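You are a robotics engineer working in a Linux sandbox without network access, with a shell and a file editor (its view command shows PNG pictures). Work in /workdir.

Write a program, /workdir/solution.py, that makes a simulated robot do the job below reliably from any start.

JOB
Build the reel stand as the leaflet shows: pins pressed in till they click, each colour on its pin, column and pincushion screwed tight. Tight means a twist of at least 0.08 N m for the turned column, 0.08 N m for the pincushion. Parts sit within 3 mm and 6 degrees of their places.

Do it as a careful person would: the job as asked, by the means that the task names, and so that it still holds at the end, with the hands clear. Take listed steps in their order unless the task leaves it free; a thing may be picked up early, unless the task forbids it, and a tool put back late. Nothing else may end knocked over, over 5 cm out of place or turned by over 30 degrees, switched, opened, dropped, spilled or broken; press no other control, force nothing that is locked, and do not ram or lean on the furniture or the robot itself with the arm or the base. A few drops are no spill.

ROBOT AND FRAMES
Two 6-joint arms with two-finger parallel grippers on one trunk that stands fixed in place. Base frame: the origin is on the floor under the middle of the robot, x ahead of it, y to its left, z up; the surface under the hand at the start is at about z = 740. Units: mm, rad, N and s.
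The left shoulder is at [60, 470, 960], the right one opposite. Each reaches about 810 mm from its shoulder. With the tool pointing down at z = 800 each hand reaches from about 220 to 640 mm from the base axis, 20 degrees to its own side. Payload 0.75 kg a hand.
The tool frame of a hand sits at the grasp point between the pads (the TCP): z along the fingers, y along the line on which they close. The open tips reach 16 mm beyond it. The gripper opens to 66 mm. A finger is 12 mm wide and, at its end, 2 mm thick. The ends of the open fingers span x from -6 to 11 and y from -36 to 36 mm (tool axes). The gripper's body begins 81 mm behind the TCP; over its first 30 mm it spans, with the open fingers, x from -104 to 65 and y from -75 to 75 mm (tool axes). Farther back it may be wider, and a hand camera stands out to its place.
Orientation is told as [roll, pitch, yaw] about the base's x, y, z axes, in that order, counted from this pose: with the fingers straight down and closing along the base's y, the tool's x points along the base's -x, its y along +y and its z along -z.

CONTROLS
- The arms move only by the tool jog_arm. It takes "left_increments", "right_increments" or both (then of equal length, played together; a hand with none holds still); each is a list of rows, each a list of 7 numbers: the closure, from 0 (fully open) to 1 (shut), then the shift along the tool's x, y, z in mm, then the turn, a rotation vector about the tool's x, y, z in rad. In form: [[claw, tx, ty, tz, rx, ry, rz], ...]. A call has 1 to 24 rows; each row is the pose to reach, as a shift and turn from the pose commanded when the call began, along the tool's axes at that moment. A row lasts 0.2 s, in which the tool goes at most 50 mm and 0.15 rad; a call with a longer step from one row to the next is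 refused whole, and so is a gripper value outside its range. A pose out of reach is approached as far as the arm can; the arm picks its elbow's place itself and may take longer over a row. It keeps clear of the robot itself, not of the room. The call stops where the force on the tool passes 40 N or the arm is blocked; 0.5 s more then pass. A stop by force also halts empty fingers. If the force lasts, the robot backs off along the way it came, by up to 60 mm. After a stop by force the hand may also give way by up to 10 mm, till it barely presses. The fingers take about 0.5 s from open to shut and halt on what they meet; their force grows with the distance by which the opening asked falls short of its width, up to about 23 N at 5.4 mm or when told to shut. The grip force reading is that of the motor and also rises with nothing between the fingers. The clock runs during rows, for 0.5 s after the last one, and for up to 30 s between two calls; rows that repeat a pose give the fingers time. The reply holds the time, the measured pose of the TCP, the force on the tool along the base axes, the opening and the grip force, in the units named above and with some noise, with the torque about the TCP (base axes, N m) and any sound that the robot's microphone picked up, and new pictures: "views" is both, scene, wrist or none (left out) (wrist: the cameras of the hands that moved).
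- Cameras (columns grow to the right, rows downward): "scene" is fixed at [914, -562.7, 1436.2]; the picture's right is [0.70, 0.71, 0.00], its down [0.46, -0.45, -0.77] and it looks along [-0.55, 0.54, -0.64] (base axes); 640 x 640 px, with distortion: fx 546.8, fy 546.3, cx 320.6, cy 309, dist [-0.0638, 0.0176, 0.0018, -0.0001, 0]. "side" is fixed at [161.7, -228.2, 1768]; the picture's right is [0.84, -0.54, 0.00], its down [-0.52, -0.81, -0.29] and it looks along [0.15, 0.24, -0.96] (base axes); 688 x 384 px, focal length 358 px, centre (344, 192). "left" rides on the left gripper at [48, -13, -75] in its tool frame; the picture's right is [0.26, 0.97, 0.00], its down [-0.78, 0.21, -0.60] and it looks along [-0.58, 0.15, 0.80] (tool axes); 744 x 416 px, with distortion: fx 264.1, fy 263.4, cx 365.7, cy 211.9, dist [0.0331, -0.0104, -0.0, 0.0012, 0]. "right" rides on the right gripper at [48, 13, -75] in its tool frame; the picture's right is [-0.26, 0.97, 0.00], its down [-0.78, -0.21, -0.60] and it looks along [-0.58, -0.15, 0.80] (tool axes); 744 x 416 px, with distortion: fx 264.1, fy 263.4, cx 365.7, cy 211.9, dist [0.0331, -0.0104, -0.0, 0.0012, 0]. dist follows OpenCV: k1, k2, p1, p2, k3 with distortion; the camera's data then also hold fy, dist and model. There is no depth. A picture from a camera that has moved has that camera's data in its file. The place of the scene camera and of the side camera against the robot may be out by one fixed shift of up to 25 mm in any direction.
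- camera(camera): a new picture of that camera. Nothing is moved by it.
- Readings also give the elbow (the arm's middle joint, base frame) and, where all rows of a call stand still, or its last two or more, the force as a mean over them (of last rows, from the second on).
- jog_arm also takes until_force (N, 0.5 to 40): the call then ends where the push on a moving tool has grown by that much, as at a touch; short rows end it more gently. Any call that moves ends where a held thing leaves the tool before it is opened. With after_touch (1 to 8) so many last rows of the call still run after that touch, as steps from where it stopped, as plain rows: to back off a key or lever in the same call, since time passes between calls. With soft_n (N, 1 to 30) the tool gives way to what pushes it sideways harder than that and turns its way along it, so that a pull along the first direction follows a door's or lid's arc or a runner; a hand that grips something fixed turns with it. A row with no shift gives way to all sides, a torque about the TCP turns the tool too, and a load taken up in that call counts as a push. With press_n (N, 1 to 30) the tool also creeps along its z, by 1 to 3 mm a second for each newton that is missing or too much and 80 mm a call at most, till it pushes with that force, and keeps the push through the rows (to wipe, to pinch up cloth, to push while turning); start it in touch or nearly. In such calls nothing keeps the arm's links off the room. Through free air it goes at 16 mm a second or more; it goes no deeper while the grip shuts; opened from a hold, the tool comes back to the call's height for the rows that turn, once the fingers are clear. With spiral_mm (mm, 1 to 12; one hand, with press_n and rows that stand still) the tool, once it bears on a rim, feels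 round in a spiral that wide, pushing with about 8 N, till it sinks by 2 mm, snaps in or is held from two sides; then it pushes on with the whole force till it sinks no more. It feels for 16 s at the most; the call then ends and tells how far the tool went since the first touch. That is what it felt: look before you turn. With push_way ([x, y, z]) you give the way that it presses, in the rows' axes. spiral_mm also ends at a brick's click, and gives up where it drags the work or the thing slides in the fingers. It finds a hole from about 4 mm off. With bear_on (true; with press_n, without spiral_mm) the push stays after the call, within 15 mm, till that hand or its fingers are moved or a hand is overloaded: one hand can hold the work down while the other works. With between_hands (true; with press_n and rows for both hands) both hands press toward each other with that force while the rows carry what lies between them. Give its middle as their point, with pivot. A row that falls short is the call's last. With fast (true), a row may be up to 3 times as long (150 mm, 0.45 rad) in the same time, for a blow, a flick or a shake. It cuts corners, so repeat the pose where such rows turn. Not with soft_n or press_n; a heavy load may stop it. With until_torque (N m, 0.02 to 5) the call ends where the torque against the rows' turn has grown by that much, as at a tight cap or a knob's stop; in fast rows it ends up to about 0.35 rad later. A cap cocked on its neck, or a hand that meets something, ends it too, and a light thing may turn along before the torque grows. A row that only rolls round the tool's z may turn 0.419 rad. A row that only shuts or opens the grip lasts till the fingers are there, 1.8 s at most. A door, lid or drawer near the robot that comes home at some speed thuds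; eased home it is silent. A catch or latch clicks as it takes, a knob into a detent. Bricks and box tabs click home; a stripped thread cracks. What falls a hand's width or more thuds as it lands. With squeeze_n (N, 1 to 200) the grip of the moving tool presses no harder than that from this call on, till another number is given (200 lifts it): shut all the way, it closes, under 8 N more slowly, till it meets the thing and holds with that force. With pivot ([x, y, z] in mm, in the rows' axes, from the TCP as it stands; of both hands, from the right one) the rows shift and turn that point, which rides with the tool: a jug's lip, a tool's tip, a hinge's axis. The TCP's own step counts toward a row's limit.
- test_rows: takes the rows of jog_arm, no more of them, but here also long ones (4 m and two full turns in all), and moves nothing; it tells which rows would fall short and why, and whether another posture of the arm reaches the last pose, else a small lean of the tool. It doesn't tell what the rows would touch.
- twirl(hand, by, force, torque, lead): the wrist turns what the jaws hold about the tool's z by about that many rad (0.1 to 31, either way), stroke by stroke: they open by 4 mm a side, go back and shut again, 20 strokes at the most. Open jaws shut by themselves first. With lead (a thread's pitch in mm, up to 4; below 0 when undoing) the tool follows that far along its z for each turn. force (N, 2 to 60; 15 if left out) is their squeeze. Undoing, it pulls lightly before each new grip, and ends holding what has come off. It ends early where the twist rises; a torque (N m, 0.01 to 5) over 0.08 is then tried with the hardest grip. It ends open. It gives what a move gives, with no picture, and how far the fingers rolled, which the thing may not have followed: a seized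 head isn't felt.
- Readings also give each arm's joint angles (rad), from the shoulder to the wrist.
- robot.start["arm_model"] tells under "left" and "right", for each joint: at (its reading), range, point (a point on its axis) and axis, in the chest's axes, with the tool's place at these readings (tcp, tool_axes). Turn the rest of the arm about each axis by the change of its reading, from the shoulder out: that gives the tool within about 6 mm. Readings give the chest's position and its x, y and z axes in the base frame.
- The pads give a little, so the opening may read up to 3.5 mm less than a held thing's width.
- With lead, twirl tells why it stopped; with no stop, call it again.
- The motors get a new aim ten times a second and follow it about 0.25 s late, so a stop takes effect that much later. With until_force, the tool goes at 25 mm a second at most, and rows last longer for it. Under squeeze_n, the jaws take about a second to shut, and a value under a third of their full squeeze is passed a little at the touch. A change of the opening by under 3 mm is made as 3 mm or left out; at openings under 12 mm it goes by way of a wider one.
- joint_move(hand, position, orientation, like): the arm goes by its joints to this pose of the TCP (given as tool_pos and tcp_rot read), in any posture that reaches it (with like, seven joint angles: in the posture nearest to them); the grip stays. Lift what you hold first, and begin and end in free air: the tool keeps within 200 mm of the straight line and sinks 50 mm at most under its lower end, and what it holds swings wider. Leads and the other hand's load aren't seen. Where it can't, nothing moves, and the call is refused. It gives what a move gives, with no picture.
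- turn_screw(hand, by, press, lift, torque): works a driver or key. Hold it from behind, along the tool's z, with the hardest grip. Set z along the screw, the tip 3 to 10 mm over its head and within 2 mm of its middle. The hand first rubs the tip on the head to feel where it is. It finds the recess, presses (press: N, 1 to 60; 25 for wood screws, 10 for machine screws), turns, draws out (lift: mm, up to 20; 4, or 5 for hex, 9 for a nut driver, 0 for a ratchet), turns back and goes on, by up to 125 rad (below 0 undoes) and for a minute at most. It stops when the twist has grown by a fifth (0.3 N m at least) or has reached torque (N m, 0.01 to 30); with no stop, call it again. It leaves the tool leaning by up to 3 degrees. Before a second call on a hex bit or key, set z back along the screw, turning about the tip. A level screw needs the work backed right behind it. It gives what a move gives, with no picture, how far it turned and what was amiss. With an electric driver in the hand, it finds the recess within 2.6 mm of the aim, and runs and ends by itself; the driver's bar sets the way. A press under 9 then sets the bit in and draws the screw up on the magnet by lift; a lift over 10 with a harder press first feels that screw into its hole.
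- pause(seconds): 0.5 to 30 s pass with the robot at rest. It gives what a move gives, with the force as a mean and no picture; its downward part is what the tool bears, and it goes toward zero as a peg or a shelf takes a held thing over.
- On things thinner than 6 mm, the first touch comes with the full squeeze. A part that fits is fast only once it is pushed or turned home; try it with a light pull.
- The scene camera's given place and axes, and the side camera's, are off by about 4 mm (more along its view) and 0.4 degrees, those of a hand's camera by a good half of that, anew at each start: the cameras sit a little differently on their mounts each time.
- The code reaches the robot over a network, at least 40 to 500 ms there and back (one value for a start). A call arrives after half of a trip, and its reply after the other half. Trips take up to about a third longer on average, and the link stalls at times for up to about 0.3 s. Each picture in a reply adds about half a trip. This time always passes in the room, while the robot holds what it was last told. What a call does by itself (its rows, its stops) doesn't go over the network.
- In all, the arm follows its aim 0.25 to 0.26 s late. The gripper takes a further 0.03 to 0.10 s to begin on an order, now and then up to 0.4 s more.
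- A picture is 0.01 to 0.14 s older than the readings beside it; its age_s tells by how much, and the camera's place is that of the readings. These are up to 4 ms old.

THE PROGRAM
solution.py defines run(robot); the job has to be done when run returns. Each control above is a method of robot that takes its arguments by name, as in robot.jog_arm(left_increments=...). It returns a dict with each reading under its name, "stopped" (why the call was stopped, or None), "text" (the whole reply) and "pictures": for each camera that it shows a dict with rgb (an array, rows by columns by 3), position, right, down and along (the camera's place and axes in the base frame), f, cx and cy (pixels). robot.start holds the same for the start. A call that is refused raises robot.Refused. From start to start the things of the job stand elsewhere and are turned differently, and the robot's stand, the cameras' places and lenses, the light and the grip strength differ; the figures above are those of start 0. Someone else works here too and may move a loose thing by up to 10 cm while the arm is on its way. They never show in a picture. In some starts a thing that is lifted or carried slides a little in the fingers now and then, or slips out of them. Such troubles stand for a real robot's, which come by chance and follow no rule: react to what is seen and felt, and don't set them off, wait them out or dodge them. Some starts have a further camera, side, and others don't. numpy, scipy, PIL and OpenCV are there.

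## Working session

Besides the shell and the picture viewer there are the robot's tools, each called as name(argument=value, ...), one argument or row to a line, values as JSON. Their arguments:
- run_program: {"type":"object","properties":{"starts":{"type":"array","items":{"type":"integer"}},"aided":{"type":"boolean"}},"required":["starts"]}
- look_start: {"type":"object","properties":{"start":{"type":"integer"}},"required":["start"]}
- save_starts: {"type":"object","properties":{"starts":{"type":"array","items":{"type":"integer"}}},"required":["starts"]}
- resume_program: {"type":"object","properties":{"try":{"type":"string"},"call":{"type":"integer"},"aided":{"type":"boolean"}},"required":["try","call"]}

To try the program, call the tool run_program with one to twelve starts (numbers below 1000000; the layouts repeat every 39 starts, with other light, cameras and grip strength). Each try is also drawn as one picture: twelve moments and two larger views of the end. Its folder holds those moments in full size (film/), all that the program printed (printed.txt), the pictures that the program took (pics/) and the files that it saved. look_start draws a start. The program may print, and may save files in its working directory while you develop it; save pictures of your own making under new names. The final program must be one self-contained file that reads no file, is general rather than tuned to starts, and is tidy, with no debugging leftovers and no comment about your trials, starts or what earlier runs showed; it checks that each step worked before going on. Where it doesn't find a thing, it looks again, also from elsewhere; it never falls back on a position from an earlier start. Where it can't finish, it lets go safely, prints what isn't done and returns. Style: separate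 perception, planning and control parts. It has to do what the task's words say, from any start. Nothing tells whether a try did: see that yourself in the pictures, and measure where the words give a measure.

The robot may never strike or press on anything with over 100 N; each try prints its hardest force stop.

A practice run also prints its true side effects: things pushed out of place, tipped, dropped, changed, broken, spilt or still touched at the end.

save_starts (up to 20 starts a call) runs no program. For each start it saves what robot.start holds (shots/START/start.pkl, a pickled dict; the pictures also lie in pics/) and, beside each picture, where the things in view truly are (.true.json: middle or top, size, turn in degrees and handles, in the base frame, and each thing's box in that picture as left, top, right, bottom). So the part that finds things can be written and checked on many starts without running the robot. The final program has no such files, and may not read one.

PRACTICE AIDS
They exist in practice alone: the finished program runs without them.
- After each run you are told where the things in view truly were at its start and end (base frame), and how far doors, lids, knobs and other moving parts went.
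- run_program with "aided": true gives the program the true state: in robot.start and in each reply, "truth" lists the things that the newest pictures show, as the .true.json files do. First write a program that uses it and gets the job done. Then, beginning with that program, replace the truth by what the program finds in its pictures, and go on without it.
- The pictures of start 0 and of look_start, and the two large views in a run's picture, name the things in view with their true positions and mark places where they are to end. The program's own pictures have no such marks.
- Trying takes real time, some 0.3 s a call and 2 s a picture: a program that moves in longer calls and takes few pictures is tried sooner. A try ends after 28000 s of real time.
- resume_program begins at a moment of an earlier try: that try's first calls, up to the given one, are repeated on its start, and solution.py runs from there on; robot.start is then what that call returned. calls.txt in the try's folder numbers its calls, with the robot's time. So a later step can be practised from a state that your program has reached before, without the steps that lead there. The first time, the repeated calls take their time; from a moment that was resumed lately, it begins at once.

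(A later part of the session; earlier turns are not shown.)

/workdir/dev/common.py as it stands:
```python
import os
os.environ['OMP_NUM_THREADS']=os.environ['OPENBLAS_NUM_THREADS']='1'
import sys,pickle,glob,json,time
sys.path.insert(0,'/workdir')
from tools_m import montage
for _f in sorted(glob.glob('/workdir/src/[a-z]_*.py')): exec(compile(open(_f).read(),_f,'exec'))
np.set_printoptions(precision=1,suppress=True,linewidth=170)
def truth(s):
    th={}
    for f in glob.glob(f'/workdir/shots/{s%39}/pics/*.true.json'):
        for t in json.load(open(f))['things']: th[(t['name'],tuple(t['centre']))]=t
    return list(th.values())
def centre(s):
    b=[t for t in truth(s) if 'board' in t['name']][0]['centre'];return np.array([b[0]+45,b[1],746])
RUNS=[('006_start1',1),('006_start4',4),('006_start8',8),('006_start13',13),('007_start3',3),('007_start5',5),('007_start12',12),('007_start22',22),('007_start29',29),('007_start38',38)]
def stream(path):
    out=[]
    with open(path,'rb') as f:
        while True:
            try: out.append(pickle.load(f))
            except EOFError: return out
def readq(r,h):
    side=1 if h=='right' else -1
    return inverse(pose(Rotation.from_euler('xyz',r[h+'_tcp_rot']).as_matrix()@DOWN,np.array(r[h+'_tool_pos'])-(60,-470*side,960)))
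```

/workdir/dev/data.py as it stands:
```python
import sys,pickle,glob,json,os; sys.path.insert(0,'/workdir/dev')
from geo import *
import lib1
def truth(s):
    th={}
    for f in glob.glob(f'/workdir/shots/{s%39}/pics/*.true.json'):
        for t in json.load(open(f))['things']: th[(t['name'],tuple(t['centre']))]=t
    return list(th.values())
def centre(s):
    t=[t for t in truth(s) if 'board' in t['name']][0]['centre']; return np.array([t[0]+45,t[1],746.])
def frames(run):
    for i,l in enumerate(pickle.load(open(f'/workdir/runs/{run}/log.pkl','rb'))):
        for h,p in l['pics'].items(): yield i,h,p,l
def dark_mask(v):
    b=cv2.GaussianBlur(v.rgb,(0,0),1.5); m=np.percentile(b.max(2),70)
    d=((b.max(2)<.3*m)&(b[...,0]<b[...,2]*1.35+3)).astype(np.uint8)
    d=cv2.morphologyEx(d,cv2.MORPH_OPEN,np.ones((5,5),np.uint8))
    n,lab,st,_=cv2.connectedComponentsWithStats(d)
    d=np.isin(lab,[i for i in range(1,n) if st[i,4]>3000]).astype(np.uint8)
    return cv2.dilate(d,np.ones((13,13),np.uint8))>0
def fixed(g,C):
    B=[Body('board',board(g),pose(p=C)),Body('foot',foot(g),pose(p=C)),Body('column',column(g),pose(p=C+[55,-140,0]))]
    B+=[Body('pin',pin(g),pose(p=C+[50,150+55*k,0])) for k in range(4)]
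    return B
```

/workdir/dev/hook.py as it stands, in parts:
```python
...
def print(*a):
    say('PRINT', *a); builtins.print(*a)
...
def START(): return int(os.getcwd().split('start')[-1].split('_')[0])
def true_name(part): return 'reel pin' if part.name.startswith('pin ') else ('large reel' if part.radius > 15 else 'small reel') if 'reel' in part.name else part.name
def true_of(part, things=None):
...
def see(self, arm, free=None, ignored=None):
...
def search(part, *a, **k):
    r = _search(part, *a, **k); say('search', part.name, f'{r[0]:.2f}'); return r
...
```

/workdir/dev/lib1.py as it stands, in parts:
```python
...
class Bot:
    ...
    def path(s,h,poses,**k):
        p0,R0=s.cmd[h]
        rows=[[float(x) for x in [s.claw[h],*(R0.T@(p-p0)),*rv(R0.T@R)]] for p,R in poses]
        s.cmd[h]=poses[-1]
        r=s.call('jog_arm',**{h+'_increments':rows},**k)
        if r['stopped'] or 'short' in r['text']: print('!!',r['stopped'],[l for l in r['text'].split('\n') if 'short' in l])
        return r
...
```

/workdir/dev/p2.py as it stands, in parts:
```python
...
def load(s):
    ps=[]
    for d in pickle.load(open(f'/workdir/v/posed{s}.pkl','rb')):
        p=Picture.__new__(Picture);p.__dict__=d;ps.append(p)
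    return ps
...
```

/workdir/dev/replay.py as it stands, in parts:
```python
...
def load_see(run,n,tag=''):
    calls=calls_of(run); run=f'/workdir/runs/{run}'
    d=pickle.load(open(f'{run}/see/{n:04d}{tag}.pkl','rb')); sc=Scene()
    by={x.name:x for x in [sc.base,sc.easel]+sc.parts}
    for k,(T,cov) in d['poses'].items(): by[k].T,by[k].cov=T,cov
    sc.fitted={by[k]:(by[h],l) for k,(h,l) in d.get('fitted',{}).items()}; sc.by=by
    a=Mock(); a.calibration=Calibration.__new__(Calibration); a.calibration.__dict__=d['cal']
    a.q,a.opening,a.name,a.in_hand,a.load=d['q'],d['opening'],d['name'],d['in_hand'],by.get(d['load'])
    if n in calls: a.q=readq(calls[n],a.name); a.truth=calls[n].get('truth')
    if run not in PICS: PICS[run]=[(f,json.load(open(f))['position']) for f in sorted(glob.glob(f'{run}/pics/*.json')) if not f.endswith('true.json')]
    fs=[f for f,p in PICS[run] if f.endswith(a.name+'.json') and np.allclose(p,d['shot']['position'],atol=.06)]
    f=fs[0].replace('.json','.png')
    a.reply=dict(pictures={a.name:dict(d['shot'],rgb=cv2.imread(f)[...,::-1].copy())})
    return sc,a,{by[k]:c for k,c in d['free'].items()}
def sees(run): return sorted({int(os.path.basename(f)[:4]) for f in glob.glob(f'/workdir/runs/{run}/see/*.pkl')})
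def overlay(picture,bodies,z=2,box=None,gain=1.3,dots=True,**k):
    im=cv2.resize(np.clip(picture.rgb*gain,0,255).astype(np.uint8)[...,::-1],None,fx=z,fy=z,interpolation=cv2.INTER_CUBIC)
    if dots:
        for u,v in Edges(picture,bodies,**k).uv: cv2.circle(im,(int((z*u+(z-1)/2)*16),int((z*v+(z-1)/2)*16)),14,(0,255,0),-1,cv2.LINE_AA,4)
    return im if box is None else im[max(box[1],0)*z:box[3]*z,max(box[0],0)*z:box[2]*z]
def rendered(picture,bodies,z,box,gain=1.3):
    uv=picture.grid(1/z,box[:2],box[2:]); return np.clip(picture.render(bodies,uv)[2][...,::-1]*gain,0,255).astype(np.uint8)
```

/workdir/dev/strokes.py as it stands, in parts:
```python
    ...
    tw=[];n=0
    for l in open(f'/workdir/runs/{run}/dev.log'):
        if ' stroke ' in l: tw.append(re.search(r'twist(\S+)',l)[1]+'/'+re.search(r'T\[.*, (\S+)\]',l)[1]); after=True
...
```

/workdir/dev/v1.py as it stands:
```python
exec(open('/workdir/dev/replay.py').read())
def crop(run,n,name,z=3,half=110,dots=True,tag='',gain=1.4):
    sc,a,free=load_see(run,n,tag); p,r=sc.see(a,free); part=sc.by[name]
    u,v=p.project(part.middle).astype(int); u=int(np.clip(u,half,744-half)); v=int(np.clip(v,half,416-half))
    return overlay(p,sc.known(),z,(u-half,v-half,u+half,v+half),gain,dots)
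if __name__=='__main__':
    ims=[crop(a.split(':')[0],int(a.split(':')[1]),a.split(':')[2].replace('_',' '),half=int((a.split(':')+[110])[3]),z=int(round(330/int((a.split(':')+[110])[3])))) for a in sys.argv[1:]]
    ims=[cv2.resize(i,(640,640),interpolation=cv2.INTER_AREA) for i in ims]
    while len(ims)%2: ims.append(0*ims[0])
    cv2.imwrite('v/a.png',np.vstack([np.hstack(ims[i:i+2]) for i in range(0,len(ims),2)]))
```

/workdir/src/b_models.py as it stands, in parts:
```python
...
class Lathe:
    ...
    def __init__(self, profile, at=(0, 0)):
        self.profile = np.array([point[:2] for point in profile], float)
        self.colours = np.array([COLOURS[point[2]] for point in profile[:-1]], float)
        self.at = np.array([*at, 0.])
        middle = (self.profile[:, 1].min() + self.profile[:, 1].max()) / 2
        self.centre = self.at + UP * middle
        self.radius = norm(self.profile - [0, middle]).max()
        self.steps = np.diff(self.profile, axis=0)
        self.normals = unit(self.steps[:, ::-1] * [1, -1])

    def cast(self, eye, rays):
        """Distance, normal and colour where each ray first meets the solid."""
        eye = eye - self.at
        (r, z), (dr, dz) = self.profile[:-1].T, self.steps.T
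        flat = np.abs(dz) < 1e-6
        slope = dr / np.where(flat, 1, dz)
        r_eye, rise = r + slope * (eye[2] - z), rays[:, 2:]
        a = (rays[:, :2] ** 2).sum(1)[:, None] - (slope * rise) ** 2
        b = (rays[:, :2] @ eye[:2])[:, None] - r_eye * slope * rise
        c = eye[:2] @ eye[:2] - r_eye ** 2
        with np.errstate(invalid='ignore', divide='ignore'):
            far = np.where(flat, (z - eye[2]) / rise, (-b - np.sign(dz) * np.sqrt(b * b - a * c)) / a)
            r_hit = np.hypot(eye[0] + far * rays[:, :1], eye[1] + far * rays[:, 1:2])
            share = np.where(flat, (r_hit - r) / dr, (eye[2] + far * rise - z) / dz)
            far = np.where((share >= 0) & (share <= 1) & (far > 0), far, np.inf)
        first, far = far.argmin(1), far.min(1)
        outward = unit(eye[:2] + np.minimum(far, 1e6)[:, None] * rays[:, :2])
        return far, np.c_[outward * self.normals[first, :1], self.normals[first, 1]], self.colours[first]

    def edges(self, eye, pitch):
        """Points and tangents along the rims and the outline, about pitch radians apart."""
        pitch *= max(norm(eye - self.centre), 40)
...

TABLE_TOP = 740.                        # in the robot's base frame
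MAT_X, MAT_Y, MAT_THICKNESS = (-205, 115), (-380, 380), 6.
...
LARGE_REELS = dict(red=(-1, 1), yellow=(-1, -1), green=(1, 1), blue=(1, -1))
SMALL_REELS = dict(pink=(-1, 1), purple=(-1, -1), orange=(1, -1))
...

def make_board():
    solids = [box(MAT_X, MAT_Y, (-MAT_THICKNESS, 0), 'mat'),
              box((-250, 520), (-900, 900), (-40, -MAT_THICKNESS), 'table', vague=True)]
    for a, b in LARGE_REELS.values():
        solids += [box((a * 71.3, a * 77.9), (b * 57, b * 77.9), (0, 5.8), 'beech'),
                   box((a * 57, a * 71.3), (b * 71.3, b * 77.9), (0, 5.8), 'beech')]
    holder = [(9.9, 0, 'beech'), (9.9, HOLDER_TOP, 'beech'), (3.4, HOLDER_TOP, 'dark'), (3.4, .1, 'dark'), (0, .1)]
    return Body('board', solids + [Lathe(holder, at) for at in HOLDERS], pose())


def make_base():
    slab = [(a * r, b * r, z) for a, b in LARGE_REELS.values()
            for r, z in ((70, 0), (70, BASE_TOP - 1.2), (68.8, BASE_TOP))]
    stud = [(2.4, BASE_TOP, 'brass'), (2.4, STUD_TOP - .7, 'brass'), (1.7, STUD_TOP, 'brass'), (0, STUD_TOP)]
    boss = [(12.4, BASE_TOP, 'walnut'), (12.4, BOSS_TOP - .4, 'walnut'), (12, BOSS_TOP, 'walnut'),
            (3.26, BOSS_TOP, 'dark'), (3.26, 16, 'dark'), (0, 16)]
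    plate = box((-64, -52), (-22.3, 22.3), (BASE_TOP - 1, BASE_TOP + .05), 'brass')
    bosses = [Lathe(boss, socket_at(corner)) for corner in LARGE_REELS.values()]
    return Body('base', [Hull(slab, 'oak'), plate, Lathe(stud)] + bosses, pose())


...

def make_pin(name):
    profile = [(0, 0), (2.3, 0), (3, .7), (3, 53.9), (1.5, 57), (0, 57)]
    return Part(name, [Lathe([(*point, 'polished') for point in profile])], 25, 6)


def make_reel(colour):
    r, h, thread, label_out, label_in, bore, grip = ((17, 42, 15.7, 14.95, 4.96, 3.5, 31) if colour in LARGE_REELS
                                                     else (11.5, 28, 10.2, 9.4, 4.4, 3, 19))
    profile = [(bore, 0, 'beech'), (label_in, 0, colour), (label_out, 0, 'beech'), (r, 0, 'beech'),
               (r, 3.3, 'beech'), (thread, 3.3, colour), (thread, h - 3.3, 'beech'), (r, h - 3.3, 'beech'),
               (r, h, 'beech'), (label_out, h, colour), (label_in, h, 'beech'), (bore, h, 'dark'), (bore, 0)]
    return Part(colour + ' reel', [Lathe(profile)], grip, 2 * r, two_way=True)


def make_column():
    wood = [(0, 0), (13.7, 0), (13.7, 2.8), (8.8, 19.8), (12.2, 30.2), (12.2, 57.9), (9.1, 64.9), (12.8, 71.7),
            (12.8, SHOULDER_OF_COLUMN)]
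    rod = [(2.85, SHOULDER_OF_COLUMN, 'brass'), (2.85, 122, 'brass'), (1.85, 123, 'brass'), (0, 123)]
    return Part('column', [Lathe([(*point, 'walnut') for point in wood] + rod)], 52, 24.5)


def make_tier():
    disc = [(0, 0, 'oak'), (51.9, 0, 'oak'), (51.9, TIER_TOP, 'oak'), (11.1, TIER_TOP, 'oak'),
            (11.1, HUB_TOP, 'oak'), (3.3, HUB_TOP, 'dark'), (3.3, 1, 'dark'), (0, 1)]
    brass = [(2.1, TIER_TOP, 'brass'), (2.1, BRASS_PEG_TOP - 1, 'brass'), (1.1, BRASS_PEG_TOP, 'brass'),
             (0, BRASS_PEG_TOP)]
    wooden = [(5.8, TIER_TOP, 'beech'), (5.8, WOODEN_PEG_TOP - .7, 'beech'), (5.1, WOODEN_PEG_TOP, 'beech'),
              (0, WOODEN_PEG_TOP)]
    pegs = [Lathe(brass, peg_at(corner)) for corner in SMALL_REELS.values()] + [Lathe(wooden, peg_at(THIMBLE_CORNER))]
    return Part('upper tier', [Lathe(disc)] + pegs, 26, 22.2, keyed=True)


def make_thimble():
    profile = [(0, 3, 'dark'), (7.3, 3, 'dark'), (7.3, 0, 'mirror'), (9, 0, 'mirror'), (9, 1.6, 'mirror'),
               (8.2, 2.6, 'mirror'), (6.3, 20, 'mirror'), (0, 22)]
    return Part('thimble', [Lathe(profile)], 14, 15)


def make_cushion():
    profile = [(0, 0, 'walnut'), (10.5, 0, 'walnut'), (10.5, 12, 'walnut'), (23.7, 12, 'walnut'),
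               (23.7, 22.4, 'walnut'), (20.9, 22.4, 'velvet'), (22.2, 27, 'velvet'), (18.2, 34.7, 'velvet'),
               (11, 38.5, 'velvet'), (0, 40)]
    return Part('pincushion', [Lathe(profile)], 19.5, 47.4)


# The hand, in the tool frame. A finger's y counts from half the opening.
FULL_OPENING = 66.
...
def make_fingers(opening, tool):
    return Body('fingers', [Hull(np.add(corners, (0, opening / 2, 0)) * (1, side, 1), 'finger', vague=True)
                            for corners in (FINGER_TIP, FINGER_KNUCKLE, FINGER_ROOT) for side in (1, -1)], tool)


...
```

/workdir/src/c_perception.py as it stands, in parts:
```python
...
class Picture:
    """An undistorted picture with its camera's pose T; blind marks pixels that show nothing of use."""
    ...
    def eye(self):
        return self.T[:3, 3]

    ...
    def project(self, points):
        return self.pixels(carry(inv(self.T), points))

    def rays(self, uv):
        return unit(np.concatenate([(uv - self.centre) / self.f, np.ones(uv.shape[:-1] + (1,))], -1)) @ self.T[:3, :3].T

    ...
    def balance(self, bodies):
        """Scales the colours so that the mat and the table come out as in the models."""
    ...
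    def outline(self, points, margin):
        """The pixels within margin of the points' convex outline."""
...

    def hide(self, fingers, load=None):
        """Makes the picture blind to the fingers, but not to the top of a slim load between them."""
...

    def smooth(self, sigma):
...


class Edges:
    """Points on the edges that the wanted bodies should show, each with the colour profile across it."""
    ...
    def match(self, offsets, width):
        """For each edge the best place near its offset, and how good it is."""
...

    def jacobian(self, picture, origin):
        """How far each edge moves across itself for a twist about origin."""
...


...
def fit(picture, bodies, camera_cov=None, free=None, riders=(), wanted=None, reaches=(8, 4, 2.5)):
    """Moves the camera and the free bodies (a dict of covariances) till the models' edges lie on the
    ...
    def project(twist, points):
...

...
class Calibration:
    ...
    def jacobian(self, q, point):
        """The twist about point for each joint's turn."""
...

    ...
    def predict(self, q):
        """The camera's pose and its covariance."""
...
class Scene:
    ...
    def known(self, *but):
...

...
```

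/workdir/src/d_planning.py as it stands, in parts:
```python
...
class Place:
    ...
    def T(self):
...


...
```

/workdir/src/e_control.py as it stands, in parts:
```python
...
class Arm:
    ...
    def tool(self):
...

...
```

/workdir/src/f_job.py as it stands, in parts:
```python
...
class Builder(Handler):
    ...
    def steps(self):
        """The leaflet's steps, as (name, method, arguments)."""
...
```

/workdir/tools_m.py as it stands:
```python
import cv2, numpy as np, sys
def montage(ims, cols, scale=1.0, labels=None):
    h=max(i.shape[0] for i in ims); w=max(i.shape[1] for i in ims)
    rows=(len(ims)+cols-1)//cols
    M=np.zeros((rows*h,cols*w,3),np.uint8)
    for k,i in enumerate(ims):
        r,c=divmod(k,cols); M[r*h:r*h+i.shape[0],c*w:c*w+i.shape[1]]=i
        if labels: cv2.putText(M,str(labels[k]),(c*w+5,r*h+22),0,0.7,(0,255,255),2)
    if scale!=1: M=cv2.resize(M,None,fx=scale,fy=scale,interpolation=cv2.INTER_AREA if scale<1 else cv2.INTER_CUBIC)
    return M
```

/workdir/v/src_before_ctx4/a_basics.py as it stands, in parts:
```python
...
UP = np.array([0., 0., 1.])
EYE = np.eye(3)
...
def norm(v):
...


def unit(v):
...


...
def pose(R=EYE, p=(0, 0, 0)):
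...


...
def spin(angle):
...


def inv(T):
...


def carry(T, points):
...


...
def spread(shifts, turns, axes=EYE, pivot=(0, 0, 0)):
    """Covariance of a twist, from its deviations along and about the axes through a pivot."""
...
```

```bash
cd /workdir; cat dev/ba.py; python dev/v1.py 017_start56:273:pincushion:70 017_start56:274:pincushion:150 017_start56:290:pincushion:110 017_start56:278:pincushion:150
```

```text
from data import *
import time
np.set_printoptions(precision=2,suppress=True,linewidth=170)
def builder(b):
    n=b.name
    if n in('red','yellow','green','blue'): return lambda g:reel(g,'L',n)
    if n in('pink','purple','orange'): return lambda g:reel(g,'S',n)
    return globals()[n]
LC={}
def loose(g,s,views):
    if s not in LC: LC[s]=loose0(g,s)
    return [Body(b.name,builder(b)(g),b.T.copy()) for b in LC[s]]
def loose0(g,s):
    B=[]
    for t in truth(s):
        if t['tilt'] or 'board' in t['name'] or t['name'] in('reel pin','turned column'): continue
        c=np.array(t['centre']);p=np.r_[c[:2],t['foot_top_z'][0]]
        if 'reel' in t['name']:
            names=('red','yellow','green','blue') if 'large' in t['name'] else ('pink','purple','orange');obs=[]
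            for cam in ('scene','side','left','right'):
                for x in json.load(open(f'/workdir/shots/{s}/pics/000_{cam}.true.json'))['things']:
                    if x['centre']==t['centre'] and 'box' in x:
                        im=cv2.imread(f'/workdir/shots/{s}/pics/000_{cam}.png')[...,::-1];l,tp,r,bt=x['box']
                        px=im[max(0,(3*tp+bt)//4):(tp+3*bt)//4+1,max(0,(3*l+r)//4):(l+3*r)//4+1].reshape(-1,3).astype(float)
                        if len(px) and px.max(1).mean()>50: obs.append(np.median(px,0))
            o=np.median(unit(np.array(obs)),0);n=max(names,key=lambda n:unit(np.array(COL[n],float))@o)
        else: n={'upper tier':'tier','silver thimble':'thimble','pincushion':'cushion'}[t['name']]
        b=Body(n,None,pose(lib1.Rz(np.radians(t['yaw']+90)),p));b.solids=builder(b)(g);B.append(b)
    return B
def moved(so,so2,X):
    if isinstance(so,Lathe):
        Y=X-so.at;r=np.hypot(Y[:,0],Y[:,1]);rz=np.c_[r,Y[:,2]]
        u=np.clip(((rz[:,None]-so.rz[:-1])*so.step).sum(2)/((so.step**2).sum(1)+1e-9),0,1)
        j=np.linalg.norm(so.rz[:-1]+u[...,None]*so.step-rz[:,None],axis=2).argmin(1);u=u[np.arange(len(j)),j]
        n=so2.rz[j]+u[:,None]*so2.step[j]
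        return np.c_[Y[:,:2]/r[:,None]*n[:,:1],n[:,1]]+so2.at-X
    n=len(so.corners);I,Jx=np.triu_indices(n,1);a=so.corners[I];st=so.corners[Jx]-a
    u=np.clip(((X[:,None]-a)*st).sum(2)/(st**2).sum(1),0,1)
    j=np.linalg.norm(a+u[...,None]*st-X[:,None],axis=2).argmin(1);u=u[np.arange(len(j)),j][:,None]
    return so2.corners[I[j]]*(1-u)+so2.corners[Jx[j]]*u-X
RUNS=[('006_start1',1),('006_start4',4),('006_start8',8),('006_start13',13),('007_start3',3),('007_start5',5),('007_start12',12),('007_start22',22),('007_start29',29),('007_start38',38)]
def one(args):
    run,s,g,poses=args;C=centre(s);keys=[k for k in g if k not in FIX];n=len(keys)
    H=np.zeros((n,n));bb=np.zeros(n);out={};cache={};st=[]
    for i,h,p,l in frames(run):
        if run[:3]=='006' and i>18: continue
        if run[:3]=='007' and i<8: continue
        v=View(p);m=dark_mask(v);B=fixed(g,C)+loose(g,s,None);T0=v.T.copy()
        free={b:np.diag(np.r_[.5,.5,.05,.002,.002,.02 if b.name=='tier' else 1e-4]**2) for b in B[7:]}
        for b in B[3:7]: free[b]=np.diag(np.r_[.2,.2,.05,.01,.01,1e-4]**2)
        if (i,h) in poses: v.T=poses[i,h];re=(5,3)
        else: coarse(v,B,lambda b:True,m);fit(v,B,np.diag(np.r_[[15]*3,[.06]*3]**2),mask=m,reaches=(14,8));re=(5,3)
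        E=fit(v,B,np.diag(np.r_[[15]*3,[.06]*3]**2),free,mask=m,reaches=re);out[i,h]=v.T;st.append((E.good>.3).mean())
        E=Edges(v,B,lambda b:True,pitch=4);E.keep(~m[E.uv[:,1].astype(int),E.uv[:,0].astype(int)])
        E.search(v,cv2.GaussianBlur(v.rgb,(0,0),.7)@MIX.astype(np.float32),6)
        at,w=E.match(np.zeros(len(E.uv)),WID);w=w*np.clip(E.strength/8,.15,1)
        if st[-1]<.4: continue
        Jc=twist_jac(v,E,v.T[:3,3]);Jg=np.zeros((len(w),n));Pw=carry(v.T,E.P)
        Jn=[-Jc];pri=[np.diag(np.r_[[15]*3,[.06]*3]**-2.)]
        for bi,b in enumerate(B):
            k=E.who==bi
            if not k.any(): continue
            if b in free: Jn.append(twist_jac(v,E,b.T[:3,3])*k[:,None]);pri.append(np.linalg.inv(free[b]))
            if b.name not in cache:
                base=builder(b)(g);cache[b.name]={}
                for ki,key in enumerate(keys):
                    S2=builder(b)({**g,key:g[key]+.01})
                    ch=[j for j,(a,c) in enumerate(zip(base,S2)) if (not np.array_equal(a.rz,c.rz) or not np.array_equal(a.at,c.at) if isinstance(a,Lathe) else not np.array_equal(a.corners,c.corners))]
                    if ch: cache[b.name][ki]=(S2,ch)
            for ki,(S2,ch) in cache[b.name].items():
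                for j in ch:
                    kk=k&(E.solid==j)
                    if kk.any(): Jg[kk,ki]=((moved(b.solids[j],S2[j],carry(inv(b.T),Pw[kk]))@b.T[:3,:3].T)*Jc[kk,:3]).sum(1)/.01
        from scipy.linalg import block_diag
        Jn=np.hstack(Jn);A=np.linalg.inv(Jn.T@(Jn*w[:,None])+block_diag(*pri));X=Jg.T@(Jn*w[:,None])
        H+=Jg.T@(Jg*w[:,None])-X@A@X.T;bb+=Jg.T@(w*at)-X@A@Jn.T@(w*at)
    return H,bb,out,st
FIX=['Lh','Sh','Lr','Sr']
if __name__=='__main__':
    from multiprocessing import Pool
    cv2.setNumThreads(1)
    g,poses=pickle.load(open('ba.pkl','rb')) if os.path.exists('ba.pkl') else (dict(G),{})
    g={k:g.get(k,v) for k,v in G.items()}
    for a in sys.argv[2:]: k,v=a.split('=');g[k]=float(v)
    for WID in map(float,sys.argv[1].split(',')):
        t=time.time()
        with Pool(2) as P: res=P.map(one,[(r,s,g,poses.get(r,{})) for r,s in RUNS],1)
        keys=[k for k in g if k not in FIX];H=sum(r[0] for r in res)+np.eye(len(keys))*3;d=np.clip(np.linalg.solve(H,sum(r[1] for r in res))*1.3,-1.5,1.5)
        for k,x in zip(keys,d): g[k]+=x
        poses={r[0]:x[2] for r,x in zip(RUNS,res)};pickle.dump((g,poses),open('ba.pkl','wb'))
        print(WID,np.array([np.mean(r[3]) for r in res]),round(time.time()-t))
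    print(' '.join(f'{k}={g[k]:.2f}({x:+.2f})' for k,x in zip(keys,d)))
```

View /workdir/v/a.png

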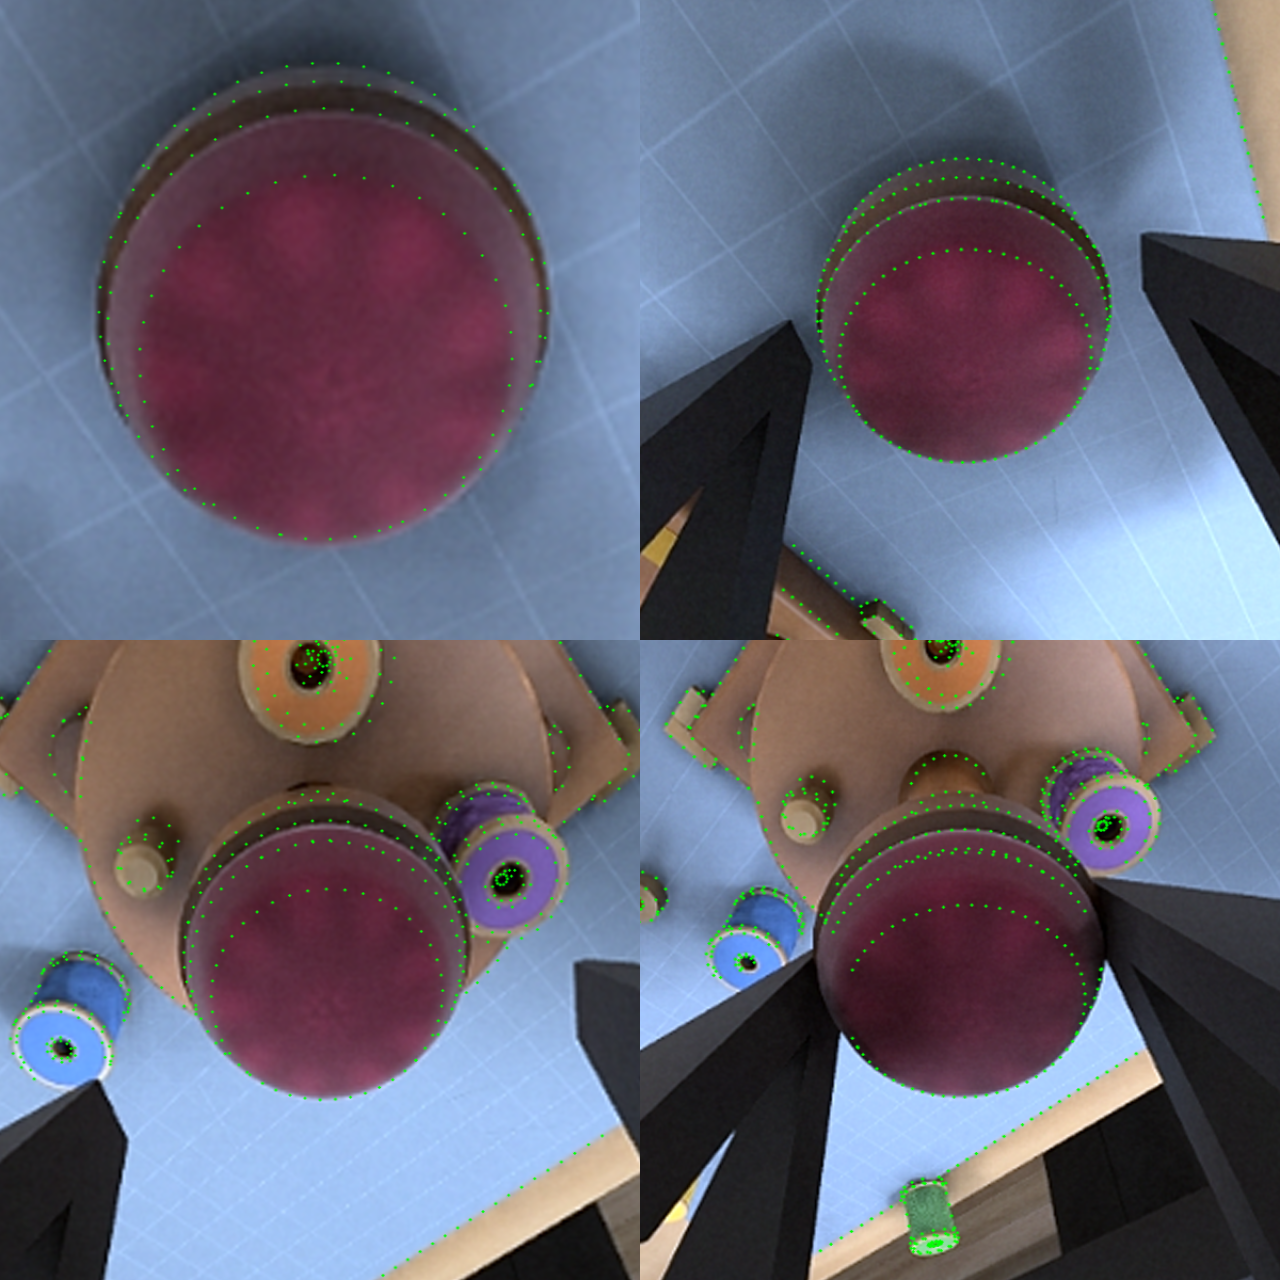

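```bash
cd /workdir; cp -r src v/src_before_ctx5; python - <<'E'
exec(open('/workdir/dev/common.py').read())
for t in truth(0): print({k:v for k,v in t.items() if k not in('box',)})
E
python - <<'E'
import re
p='/workdir/src/b_models.py'; s=open(p).read()
s=s.replace('''        self.normals = unit(self.steps[:, ::-1] * [1, -1])

''','''        self.normals = unit(self.steps[:, ::-1] * [1, -1])
        soft = ((self.normals[1:] * self.normals[:-1]).sum(1) > .8)[:, None]
        blend = unit(self.normals[1:] + self.normals[:-1])
        self.shading = np.array([np.vstack([self.normals[0], np.where(soft, blend, self.normals[1:])]),
                                 np.vstack([np.where(soft, blend, self.normals[:-1]), self.normals[-1]])])

''')
s=s.replace('''        first, far = far.argmin(1), far.min(1)
        outward = unit(eye[:2] + np.minimum(far, 1e6)[:, None] * rays[:, :2])
        return far, np.c_[outward * self.normals[first, :1], self.normals[first, 1]], self.colours[first]
''','''        first, far = far.argmin(1), far.min(1)
        share = np.clip(np.nan_to_num(share[np.arange(len(far)), first]), 0, 1)[:, None]
        normal = unit((1 - share) * self.shading[0, first] + share * self.shading[1, first])
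        outward = unit(eye[:2] + np.minimum(far, 1e6)[:, None] * rays[:, :2])
        return far, np.c_[outward * normal[:, :1], normal[:, 1]], self.colours[first]
''')
s=s.replace('''(20.9, 22.4, 'velvet'), (22.2, 27, 'velvet'), (18.2, 34.7, 'velvet'),
               (11, 38.5, 'velvet'), (0, 40)]''','''(20.9, 22.4, 'velvet'), (22.1, 25.5, 'velvet'), (21.7, 29.2, 'velvet'),
               (19.6, 33.1, 'velvet'), (16.1, 36.2, 'velvet'), (10.1, 38.8, 'velvet'), (0, 40)]''')
open(p,'w').write(s)
E
cat > dev/ba2.py <<'E'
"""refines literals of the models from saved pictures"""
exec(open('/workdir/dev/replay.py').read())
from scipy.linalg import block_diag
SRC=open('/workdir/src/b_models.py').read()
def span(fn):
    a=SRC.index(f'def {fn}(') if fn else SRC.index('TABLE_TOP ='); b=SRC.index('\n\n\n',a); return a,b
def source(values):
    s=SRC
    for fn in sorted({k[0] for k in values},key=lambda f:-span(f)[0]):
        a,b=span(fn); t=s[a:b]
        t=re.sub(r'(?<![\w.])\d+\.?\d*(?![\w.])',lambda m:repr(round(float(values[fn,m.group()]),4)) if (fn,m.group()) in values else m.group(),t)
        s=s[:a]+t+s[b:]
    return s
def models(values):
    g=dict(globals()); s=source(values); exec(s[s.index('TABLE_TOP ='):s.index('# The hand, in')],g)
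    out=[g['make_board'](),g['make_base'](),g['make_column'](),g['make_tier'](),g['make_thimble'](),g['make_cushion']()]+[g['make_reel'](c) for c in (*LARGE_REELS,*SMALL_REELS)]+[g['make_pin'](f'pin {k+1}') for k in range(4)]
    return {b.name:b.solids for b in out}
def moved(so,so2,X):
    if isinstance(so,Lathe):
        Y=X-so.at;r=np.hypot(Y[:,0],Y[:,1]);rz=np.c_[r,Y[:,2]]
        u=np.clip(((rz[:,None]-so.profile[:-1])*so.steps).sum(2)/((so.steps**2).sum(1)+1e-9),0,1)
        j=norm(so.profile[:-1]+u[...,None]*so.steps-rz[:,None]).argmin(1);u=u[np.arange(len(j)),j]
        n=(so2.profile[j]+u[:,None]*so2.steps[j])-(so.profile[j]+u[:,None]*so.steps[j])
        return np.c_[Y[:,:2]/r[:,None]*n[:,:1],n[:,1]]+so2.at-so.at
    n=len(so.corners);I,Jx=np.triu_indices(n,1);a=so.corners[I];st=so.corners[Jx]-a
    u=np.clip(((X[:,None]-a)*st).sum(2)/(st**2).sum(1),0,1)
    j=norm(a+u[...,None]*st-X[:,None]).argmin(1);u=u[np.arange(len(j)),j][:,None]
    return (so2.corners-so.corners)[I[j]]*(1-u)+(so2.corners-so.corners)[Jx[j]]*u
class Bit:
    def __init__(s,body,j): s.body,s.j,s.solids,s.T=body,j,[body.solids[j]],body.T
def differs(a,b): return not(np.array_equal(a.profile,b.profile) and np.array_equal(a.at,b.at)) if isinstance(a,Lathe) else not np.array_equal(a.corners,b.corners)
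def truths(a,sc):
    t=a.truth; t=t['things'] if isinstance(t,dict) else t; return t
def frames(runs,every=1):
    out=[]
    for run in runs:
        log=open(f'/workdir/runs/{run}/dev.log').read()
        out+=[(run,n) for n in sees(run)[8:][::every]]
    return out
def prepare(job):
    run,n=job
    try: sc,a,free=load_see(run,n)
    except Exception as e: return None
    if not getattr(a,'truth',None): return None
    for b in sc.known():
        if b.name in M0: b.solids=M0[b.name]
    th=truths(a,sc); O=centre(int(run.split('start')[1]))
    frees={}; wanted=[sc.board,sc.base]
    for p in sc.parts:
        if p.T is None or p is a.load: continue
        key='reel pin' if p.slim else ('large reel' if p.radius>15 else 'small reel') if 'reel' in p.name else p.name
        ts=[t for t in th if key in t['name'] and norm(t['centre']-O-p.middle)<5]
        if not ts or ts[0]['tilt']>0 or p.T[2,2]<.9: continue
        t=ts[0]; z=t['centre'][2]-746-p.height/2
        R=spin(np.radians(t['yaw']+90))[:3,:3] if p.keyed else EYE
        seats=[0,-6]+([16.3] if p.slim else [16.5] if p is sc.column else [92.4] if p is sc.tier else [25.2,97.1])
        zs=min(seats,key=lambda s:abs(s-z))
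        if abs(z-zs)>1.1 and p is not sc.cushion: continue
        on_floor=zs<=0 and abs(z-zs)<1.1
        p.T=pose(R,np.r_[(t['centre']-O)[:2],zs if abs(z-zs)<1.1 else z])
        if on_floor or p.slim or 1: frees[p]=spread((.5,.5,.03 if on_floor else .35),(.002,.002,.01 if p.keyed else 1e-4)); wanted.append(p)
    picture=Picture(a.reply['pictures'][a.name]); picture.T,cov=a.calibration.predict(a.q)
    fingers=make_fingers(a.opening+(1.2 if a.load else 0),a.tool); picture.hide(fingers)
    if a.load:
        a.load.T=a.tool@a.in_hand; picture.blind|=picture.outline(carry(a.load.T,a.load.skin),8)
    picture.balance(sc.known()); bodies=sc.known(a.load)
    frees[sc.base]=sc.BASE_PLAY
    r=fit(picture,bodies,cov,frees,wanted=wanted,reaches=(5,3))
    if r.quality<.5: return None
    bits=[Bit(b,j) for b in bodies for j in range(len(b.solids))]
    E=Edges(picture,bits,[b for b in bits if b.body in wanted],pitch=4); E.search(picture,picture.smooth(.7),5)
    at,w=E.match(np.zeros(len(E.uv)),WID); w=w*E.trust
    Jc=E.jacobian(picture,picture.eye); Pw=carry(picture.T,E.points); Jg=np.zeros((len(w),len(KEYS)))
    owner=np.array([bodies.index(bits[i].body) for i in E.who])
    Jn=[-Jc]+[E.jacobian(picture,b.T[:3,3])*(owner==bodies.index(b))[:,None] for b in frees]
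    pri=block_diag(np.linalg.inv(cov),*[np.linalg.inv(c) for c in frees.values()])
    for i in np.unique(E.who):
        bit=bits[i]; k=E.who==i
        for ki in CH.get((bit.body.name,bit.j),[]):
            Jg[k,ki]=((moved(bit.solids[0],MS[ki][bit.body.name][bit.j],carry(inv(bit.T),Pw[k]))@bit.T[:3,:3].T)*Jc[k,:3]).sum(1)/.01
    Jn=np.hstack(Jn);A=np.linalg.inv(Jn.T@(Jn*w[:,None])+pri);X=Jg.T@(Jn*w[:,None])
    return Jg.T@(Jg*w[:,None])-X@A@X.T, Jg.T@(w*at)-X@A@Jn.T@(w*at), {b.name:(r.qualities[b]*r.counts[b],r.counts[b]) for b in wanted}
if __name__=='__main__':
    from multiprocessing import Pool
    spec=json.load(open('dev/ba2.json')); KEYS=[(fn,l) for fn,ls in spec.items() for l in ls.split()]
    values=pickle.load(open('v/ba2.pkl','rb')) if os.path.exists('v/ba2.pkl') else {}
    values={k:values.get(k,float(k[1])) for k in KEYS}
    runs=[os.path.basename(r) for r in sorted(glob.glob(sys.argv[3] if len(sys.argv)>3 else 'runs/01[67]_*'))]; jobs=frames(runs,int(sys.argv[2])); print(len(jobs))
    for WID in map(float,sys.argv[1].split(',')):
        t=time.time(); M0=models(values); MS=[models({**values,k:values[k]+.01}) for k in KEYS]; CH={}
        for ki,M in enumerate(MS):
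            for name,solids in M0.items():
                for j,so in enumerate(solids):
                    if differs(so,M[name][j]): CH.setdefault((name,j),[]).append(ki)
        with Pool(2) as P: res=[r for r in P.map(prepare,jobs,8) if r]
        H=sum(r[0] for r in res)+np.eye(len(KEYS))*8; d=np.clip(np.linalg.solve(H,sum(r[1] for r in res))*1.4,-1,1)
        for k,x in zip(KEYS,d): values[k]+=x
        pickle.dump(values,open('v/ba2.pkl','wb'))
        Q={}
        for r in res:
            for k,v in r[2].items(): Q[k]=Q.get(k,0)+np.array(v)
        print(WID,len(res),round(time.time()-t),' '.join(f'{k}:{v[0]/v[1]:.2f}' for k,v in Q.items()),flush=True)
    sd=np.sqrt(np.diag(np.linalg.inv(H)))
    for fn in spec: print(fn,' '.join(f'{k[1]}->{values[k]:.2f}({x:+.2f}~{s:.2f})' for k,x,s in zip(KEYS,d,sd) if k[0]==fn))
    open('v/b_models_refined.py','w').write(source({k:round(v,1) for k,v in values.items()}))
E
cat > dev/ba2.json <<'E'
{"": "205 115 380 15.4 25.2 28.4 12.1 75.9 4.7 36.9 37.6 17.1 50 150 55",
 "make_board": "71.3 77.9 57 5.8 9.9 3.4",
 "make_base": "70 68.8 2.4 12.4 3.26 64 52 22.3",
 "make_column": "13.7 2.8 8.8 19.8 12.2 30.2 57.9 9.1 64.9 12.8 71.7 2.85 123",
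 "make_tier": "51.9 11.1 3.3 2.1 5.8",
 "make_reel": "17 42 15.7 14.95 4.96 3.5 11.5 28 10.2 9.4 4.4 3.3",
 "make_cushion": "12 23.7 22.4 20.9 22.1 25.5 21.7 29.2 19.6 33.1 16.1 36.2 10.1 38.8"}
E
rm -f v/ba2.pkl; timeout 560 python dev/ba2.py 2,1.5 4
```

```text
{'name': 'large reel', 'centre': [309.0, 161.0, 767.0], 'size': [34.0, 34.0, 42.0], 'yaw': 120.0, 'tilt': 0, 'foot_top_z': [746.0, 788.0]}
{'name': 'large reel', 'centre': [301.0, 302.0, 765.0], 'size': [34.0, 34.0, 42.0], 'yaw': -172.0, 'tilt': 15, 'foot_top_z': [739.0, 790.0]}
{'name': 'large reel', 'centre': [395.0, 175.0, 767.0], 'size': [34.0, 34.0, 42.0], 'yaw': 174.0, 'tilt': 0, 'foot_top_z': [746.0, 788.0]}
{'name': 'large reel', 'centre': [507.0, 265.0, 767.0], 'size': [34.0, 34.0, 42.0], 'yaw': 70.0, 'tilt': 0, 'foot_top_z': [746.0, 788.0]}
{'name': 'small reel', 'centre': [306.0, -334.0, 760.0], 'size': [23.0, 23.0, 28.0], 'yaw': -174.0, 'tilt': 0, 'foot_top_z': [746.0, 774.0]}
{'name': 'small reel', 'centre': [438.0, -345.0, 760.0], 'size': [23.0, 23.0, 28.0], 'yaw': 123.0, 'tilt': 0, 'foot_top_z': [746.0, 774.0]}
{'name': 'small reel', 'centre': [324.0, -229.0, 760.0], 'size': [23.0, 23.0, 28.0], 'yaw': 71.0, 'tilt': 0, 'foot_top_z': [746.0, 774.0]}
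{'name': 'upper tier', 'centre': [326.0, -454.0, 765.0], 'size': [102.0, 102.0, 38.0], 'yaw': -4.0, 'tilt': 0, 'foot_top_z': [746.0, 784.0]}
{'name': 'silver thimble', 'centre': [506.0, -259.0, 757.0], 'size': [18.0, 18.0, 22.0], 'yaw': 94.0, 'tilt': 0, 'foot_top_z': [746.0, 768.0]}
{'name': 'reel pin', 'centre': [543.0, 225.0, 774.0], 'size': [6.0, 6.0, 57.0], 'yaw': -90.0, 'tilt': 0, 'foot_top_z': [746.0, 803.0]}
{'name': 'reel pin', 'centre': [543.0, 170.0, 774.0], 'size': [6.0, 6.0, 57.0], 'yaw': -90.0, 'tilt': 0, 'foot_top_z': [746.0, 803.0]}
{'name': 'reel pin', 'centre': [543.0, 115.0, 774.0], 'size': [6.0, 6.0, 57.0], 'yaw': -90.0, 'tilt': 0, 'foot_top_z': [746.0, 803.0]}
{'name': 'reel pin', 'centre': [543.0, 60.0, 774.0], 'size': [6.0, 6.0, 57.0], 'yaw': -90.0, 'tilt': 0, 'foot_top_z': [746.0, 803.0]}
{'name': 'turned column', 'centre': [548.0, -230.0, 807.0], 'size': [26.0, 26.0, 123.0], 'yaw': -90.0, 'tilt': 0, 'foot_top_z': [746.0, 869.0]}
{'name': 'pincushion', 'centre': [344.0, -21.0, 766.0], 'size': [48.0, 48.0, 40.0], 'yaw': 93.0, 'tilt': 0, 'foot_top_z': [746.0, 786.0]}
{'name': 'stand parts board', 'centre': [448.0, -90.0, 749.0], 'size': [760.0, 320.0, 18.0], 'yaw': -90.0, 'tilt': 0, 'foot_top_z': [740.0, 758.0]}
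254
2.0 254 29 board:0.96 base:0.74 pin 1:0.84 pin 2:0.85 pin 3:0.86 pin 4:0.87 upper tier:0.63 pincushion:0.62 column:0.74 red reel:0.90 green reel:0.89 blue reel:0.94 pink reel:0.84 purple reel:0.89 orange reel:0.78 thimble:0.43 yellow reel:0.92
1.5 254 28 board:0.96 base:0.76 pin 1:0.84 pin 2:0.85 pin 3:0.86 pin 4:0.87 upper tier:0.63 pincushion:0.63 column:0.75 red reel:0.91 green reel:0.90 blue reel:0.95 pink reel:0.86 purple reel:0.90 orange reel:0.79 thimble:0.45 yellow reel:0.92
 205->204.50(-0.16~0.04) 115->114.78(-0.02~0.02) 380->379.87(-0.07~0.06) 15.4->15.09(-0.14~0.02) 25.2->24.82(-0.19~0.02) 28.4->27.82(-0.18~0.07) 12.1->11.96(-0.00~0.02) 75.9->76.09(+0.00~0.04) 4.7->4.42(-0.08~0.05) 36.9->36.84(+0.05~0.03) 37.6->37.30(-0.08~0.06) 17.1->16.80(-0.14~0.07) 50->50.06(-0.03~0.02) 150->149.99(-0.06~0.03) 55->55.05(-0.00~0.01)
make_board 71.3->71.13(-0.07~0.03) 77.9->77.74(-0.03~0.02) 57->56.84(-0.01~0.02) 5.8->5.79(-0.02~0.03) 9.9->9.93(-0.00~0.01) 3.4->3.37(+0.01~0.02)
make_base 70->69.84(+0.01~0.01) 68.8->68.83(+0.13~0.01) 2.4->2.65(+0.03~0.03) 12.4->12.46(+0.03~0.01) 3.26->3.33(-0.02~0.01) 64->64.06(-0.02~0.02) 52->52.05(+0.00~0.02) 22.3->22.18(+0.02~0.03)
make_column 13.7->13.97(-0.01~0.03) 2.8->2.08(+0.09~0.18) 8.8->8.67(+0.06~0.06) 19.8->20.06(+0.04~0.17) 12.2->12.27(-0.00~0.01) 30.2->30.16(-0.10~0.11) 57.9->58.04(-0.05~0.10) 9.1->9.03(-0.13~0.06) 64.9->65.48(+0.30~0.10) 12.8->12.82(+0.01~0.01) 71.7->71.28(+0.01~0.07) 2.85->2.83(+0.02~0.01) 123->123.01(+0.05~0.04)
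make_tier 51.9->52.05(+0.04~0.03) 11.1->10.93(-0.07~0.03) 3.3->3.44(-0.04~0.05) 2.1->2.29(+0.02~0.02) 5.8->5.76(+0.01~0.03)
make_reel 17->16.78(-0.01~0.01) 42->41.79(+0.01~0.02) 15.7->15.66(+0.02~0.01) 14.95->14.91(-0.01~0.01) 4.96->4.86(+0.02~0.02) 3.5->3.41(-0.01~0.02) 11.5->11.30(-0.02~0.01) 28->27.83(-0.03~0.03) 10.2->10.22(+0.05~0.02) 9.4->9.50(-0.01~0.01) 4.4->4.39(-0.00~0.02) 3.3->3.16(+0.03~0.02)
make_cushion 12->11.92(-0.02~0.06) 23.7->23.66(-0.03~0.02) 22.4->22.45(-0.04~0.05) 20.9->20.90(-0.06~0.06) 22.1->22.29(+0.03~0.03) 25.5->25.98(+0.11~0.14) 21.7->21.91(+0.07~0.05) 29.2->27.60(-0.60~0.14) 19.6->18.82(+0.08~0.10) 33.1->33.87(-0.04~0.16) 16.1->17.28(+0.28~0.09) 36.2->35.54(-0.33~0.08) 10.1->10.87(+0.00~0.34) 38.8->37.67(-0.13~0.12)
```

```bash
cd /workdir; cat > dev/v2.py <<'E'
exec(open('/workdir/dev/replay.py').read())
# v2.py RUN:CALL:part:half[:dz] ... -> picture | overlay | rendering
rows=[]
for a in sys.argv[1:]:
    f=a.split(':'); run,n,name,half=f[0],int(f[1]),f[2].replace('_',' '),int(f[3])
    sc,arm,free=load_see(run,n); p,r=sc.see(arm,free); part=sc.by[name]
    at=part.middle if len(f)<5 else carry(part.T,UP*float(f[4]))
    u,v=p.project(at).astype(int); u=int(np.clip(u,half,744-half)); v=int(np.clip(v,half,416-half)); b=(u-half,v-half,u+half,v+half); z=int(np.ceil(210/half))
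    rows.append(np.hstack([cv2.resize(i,(420,420),interpolation=cv2.INTER_AREA) for i in (overlay(p,sc.known(),z,b,1.6,False),overlay(p,sc.known(),z,b,1.6),rendered(p,sc.known(),z,b,1.6))]))
cv2.imwrite('v/a.png',np.vstack(rows))
E
python dev/v2.py 017_start56:108:column:40:20 017_start56:110:column:40:20 017_start56:111:column:40:20
```

```text
(no output)
```

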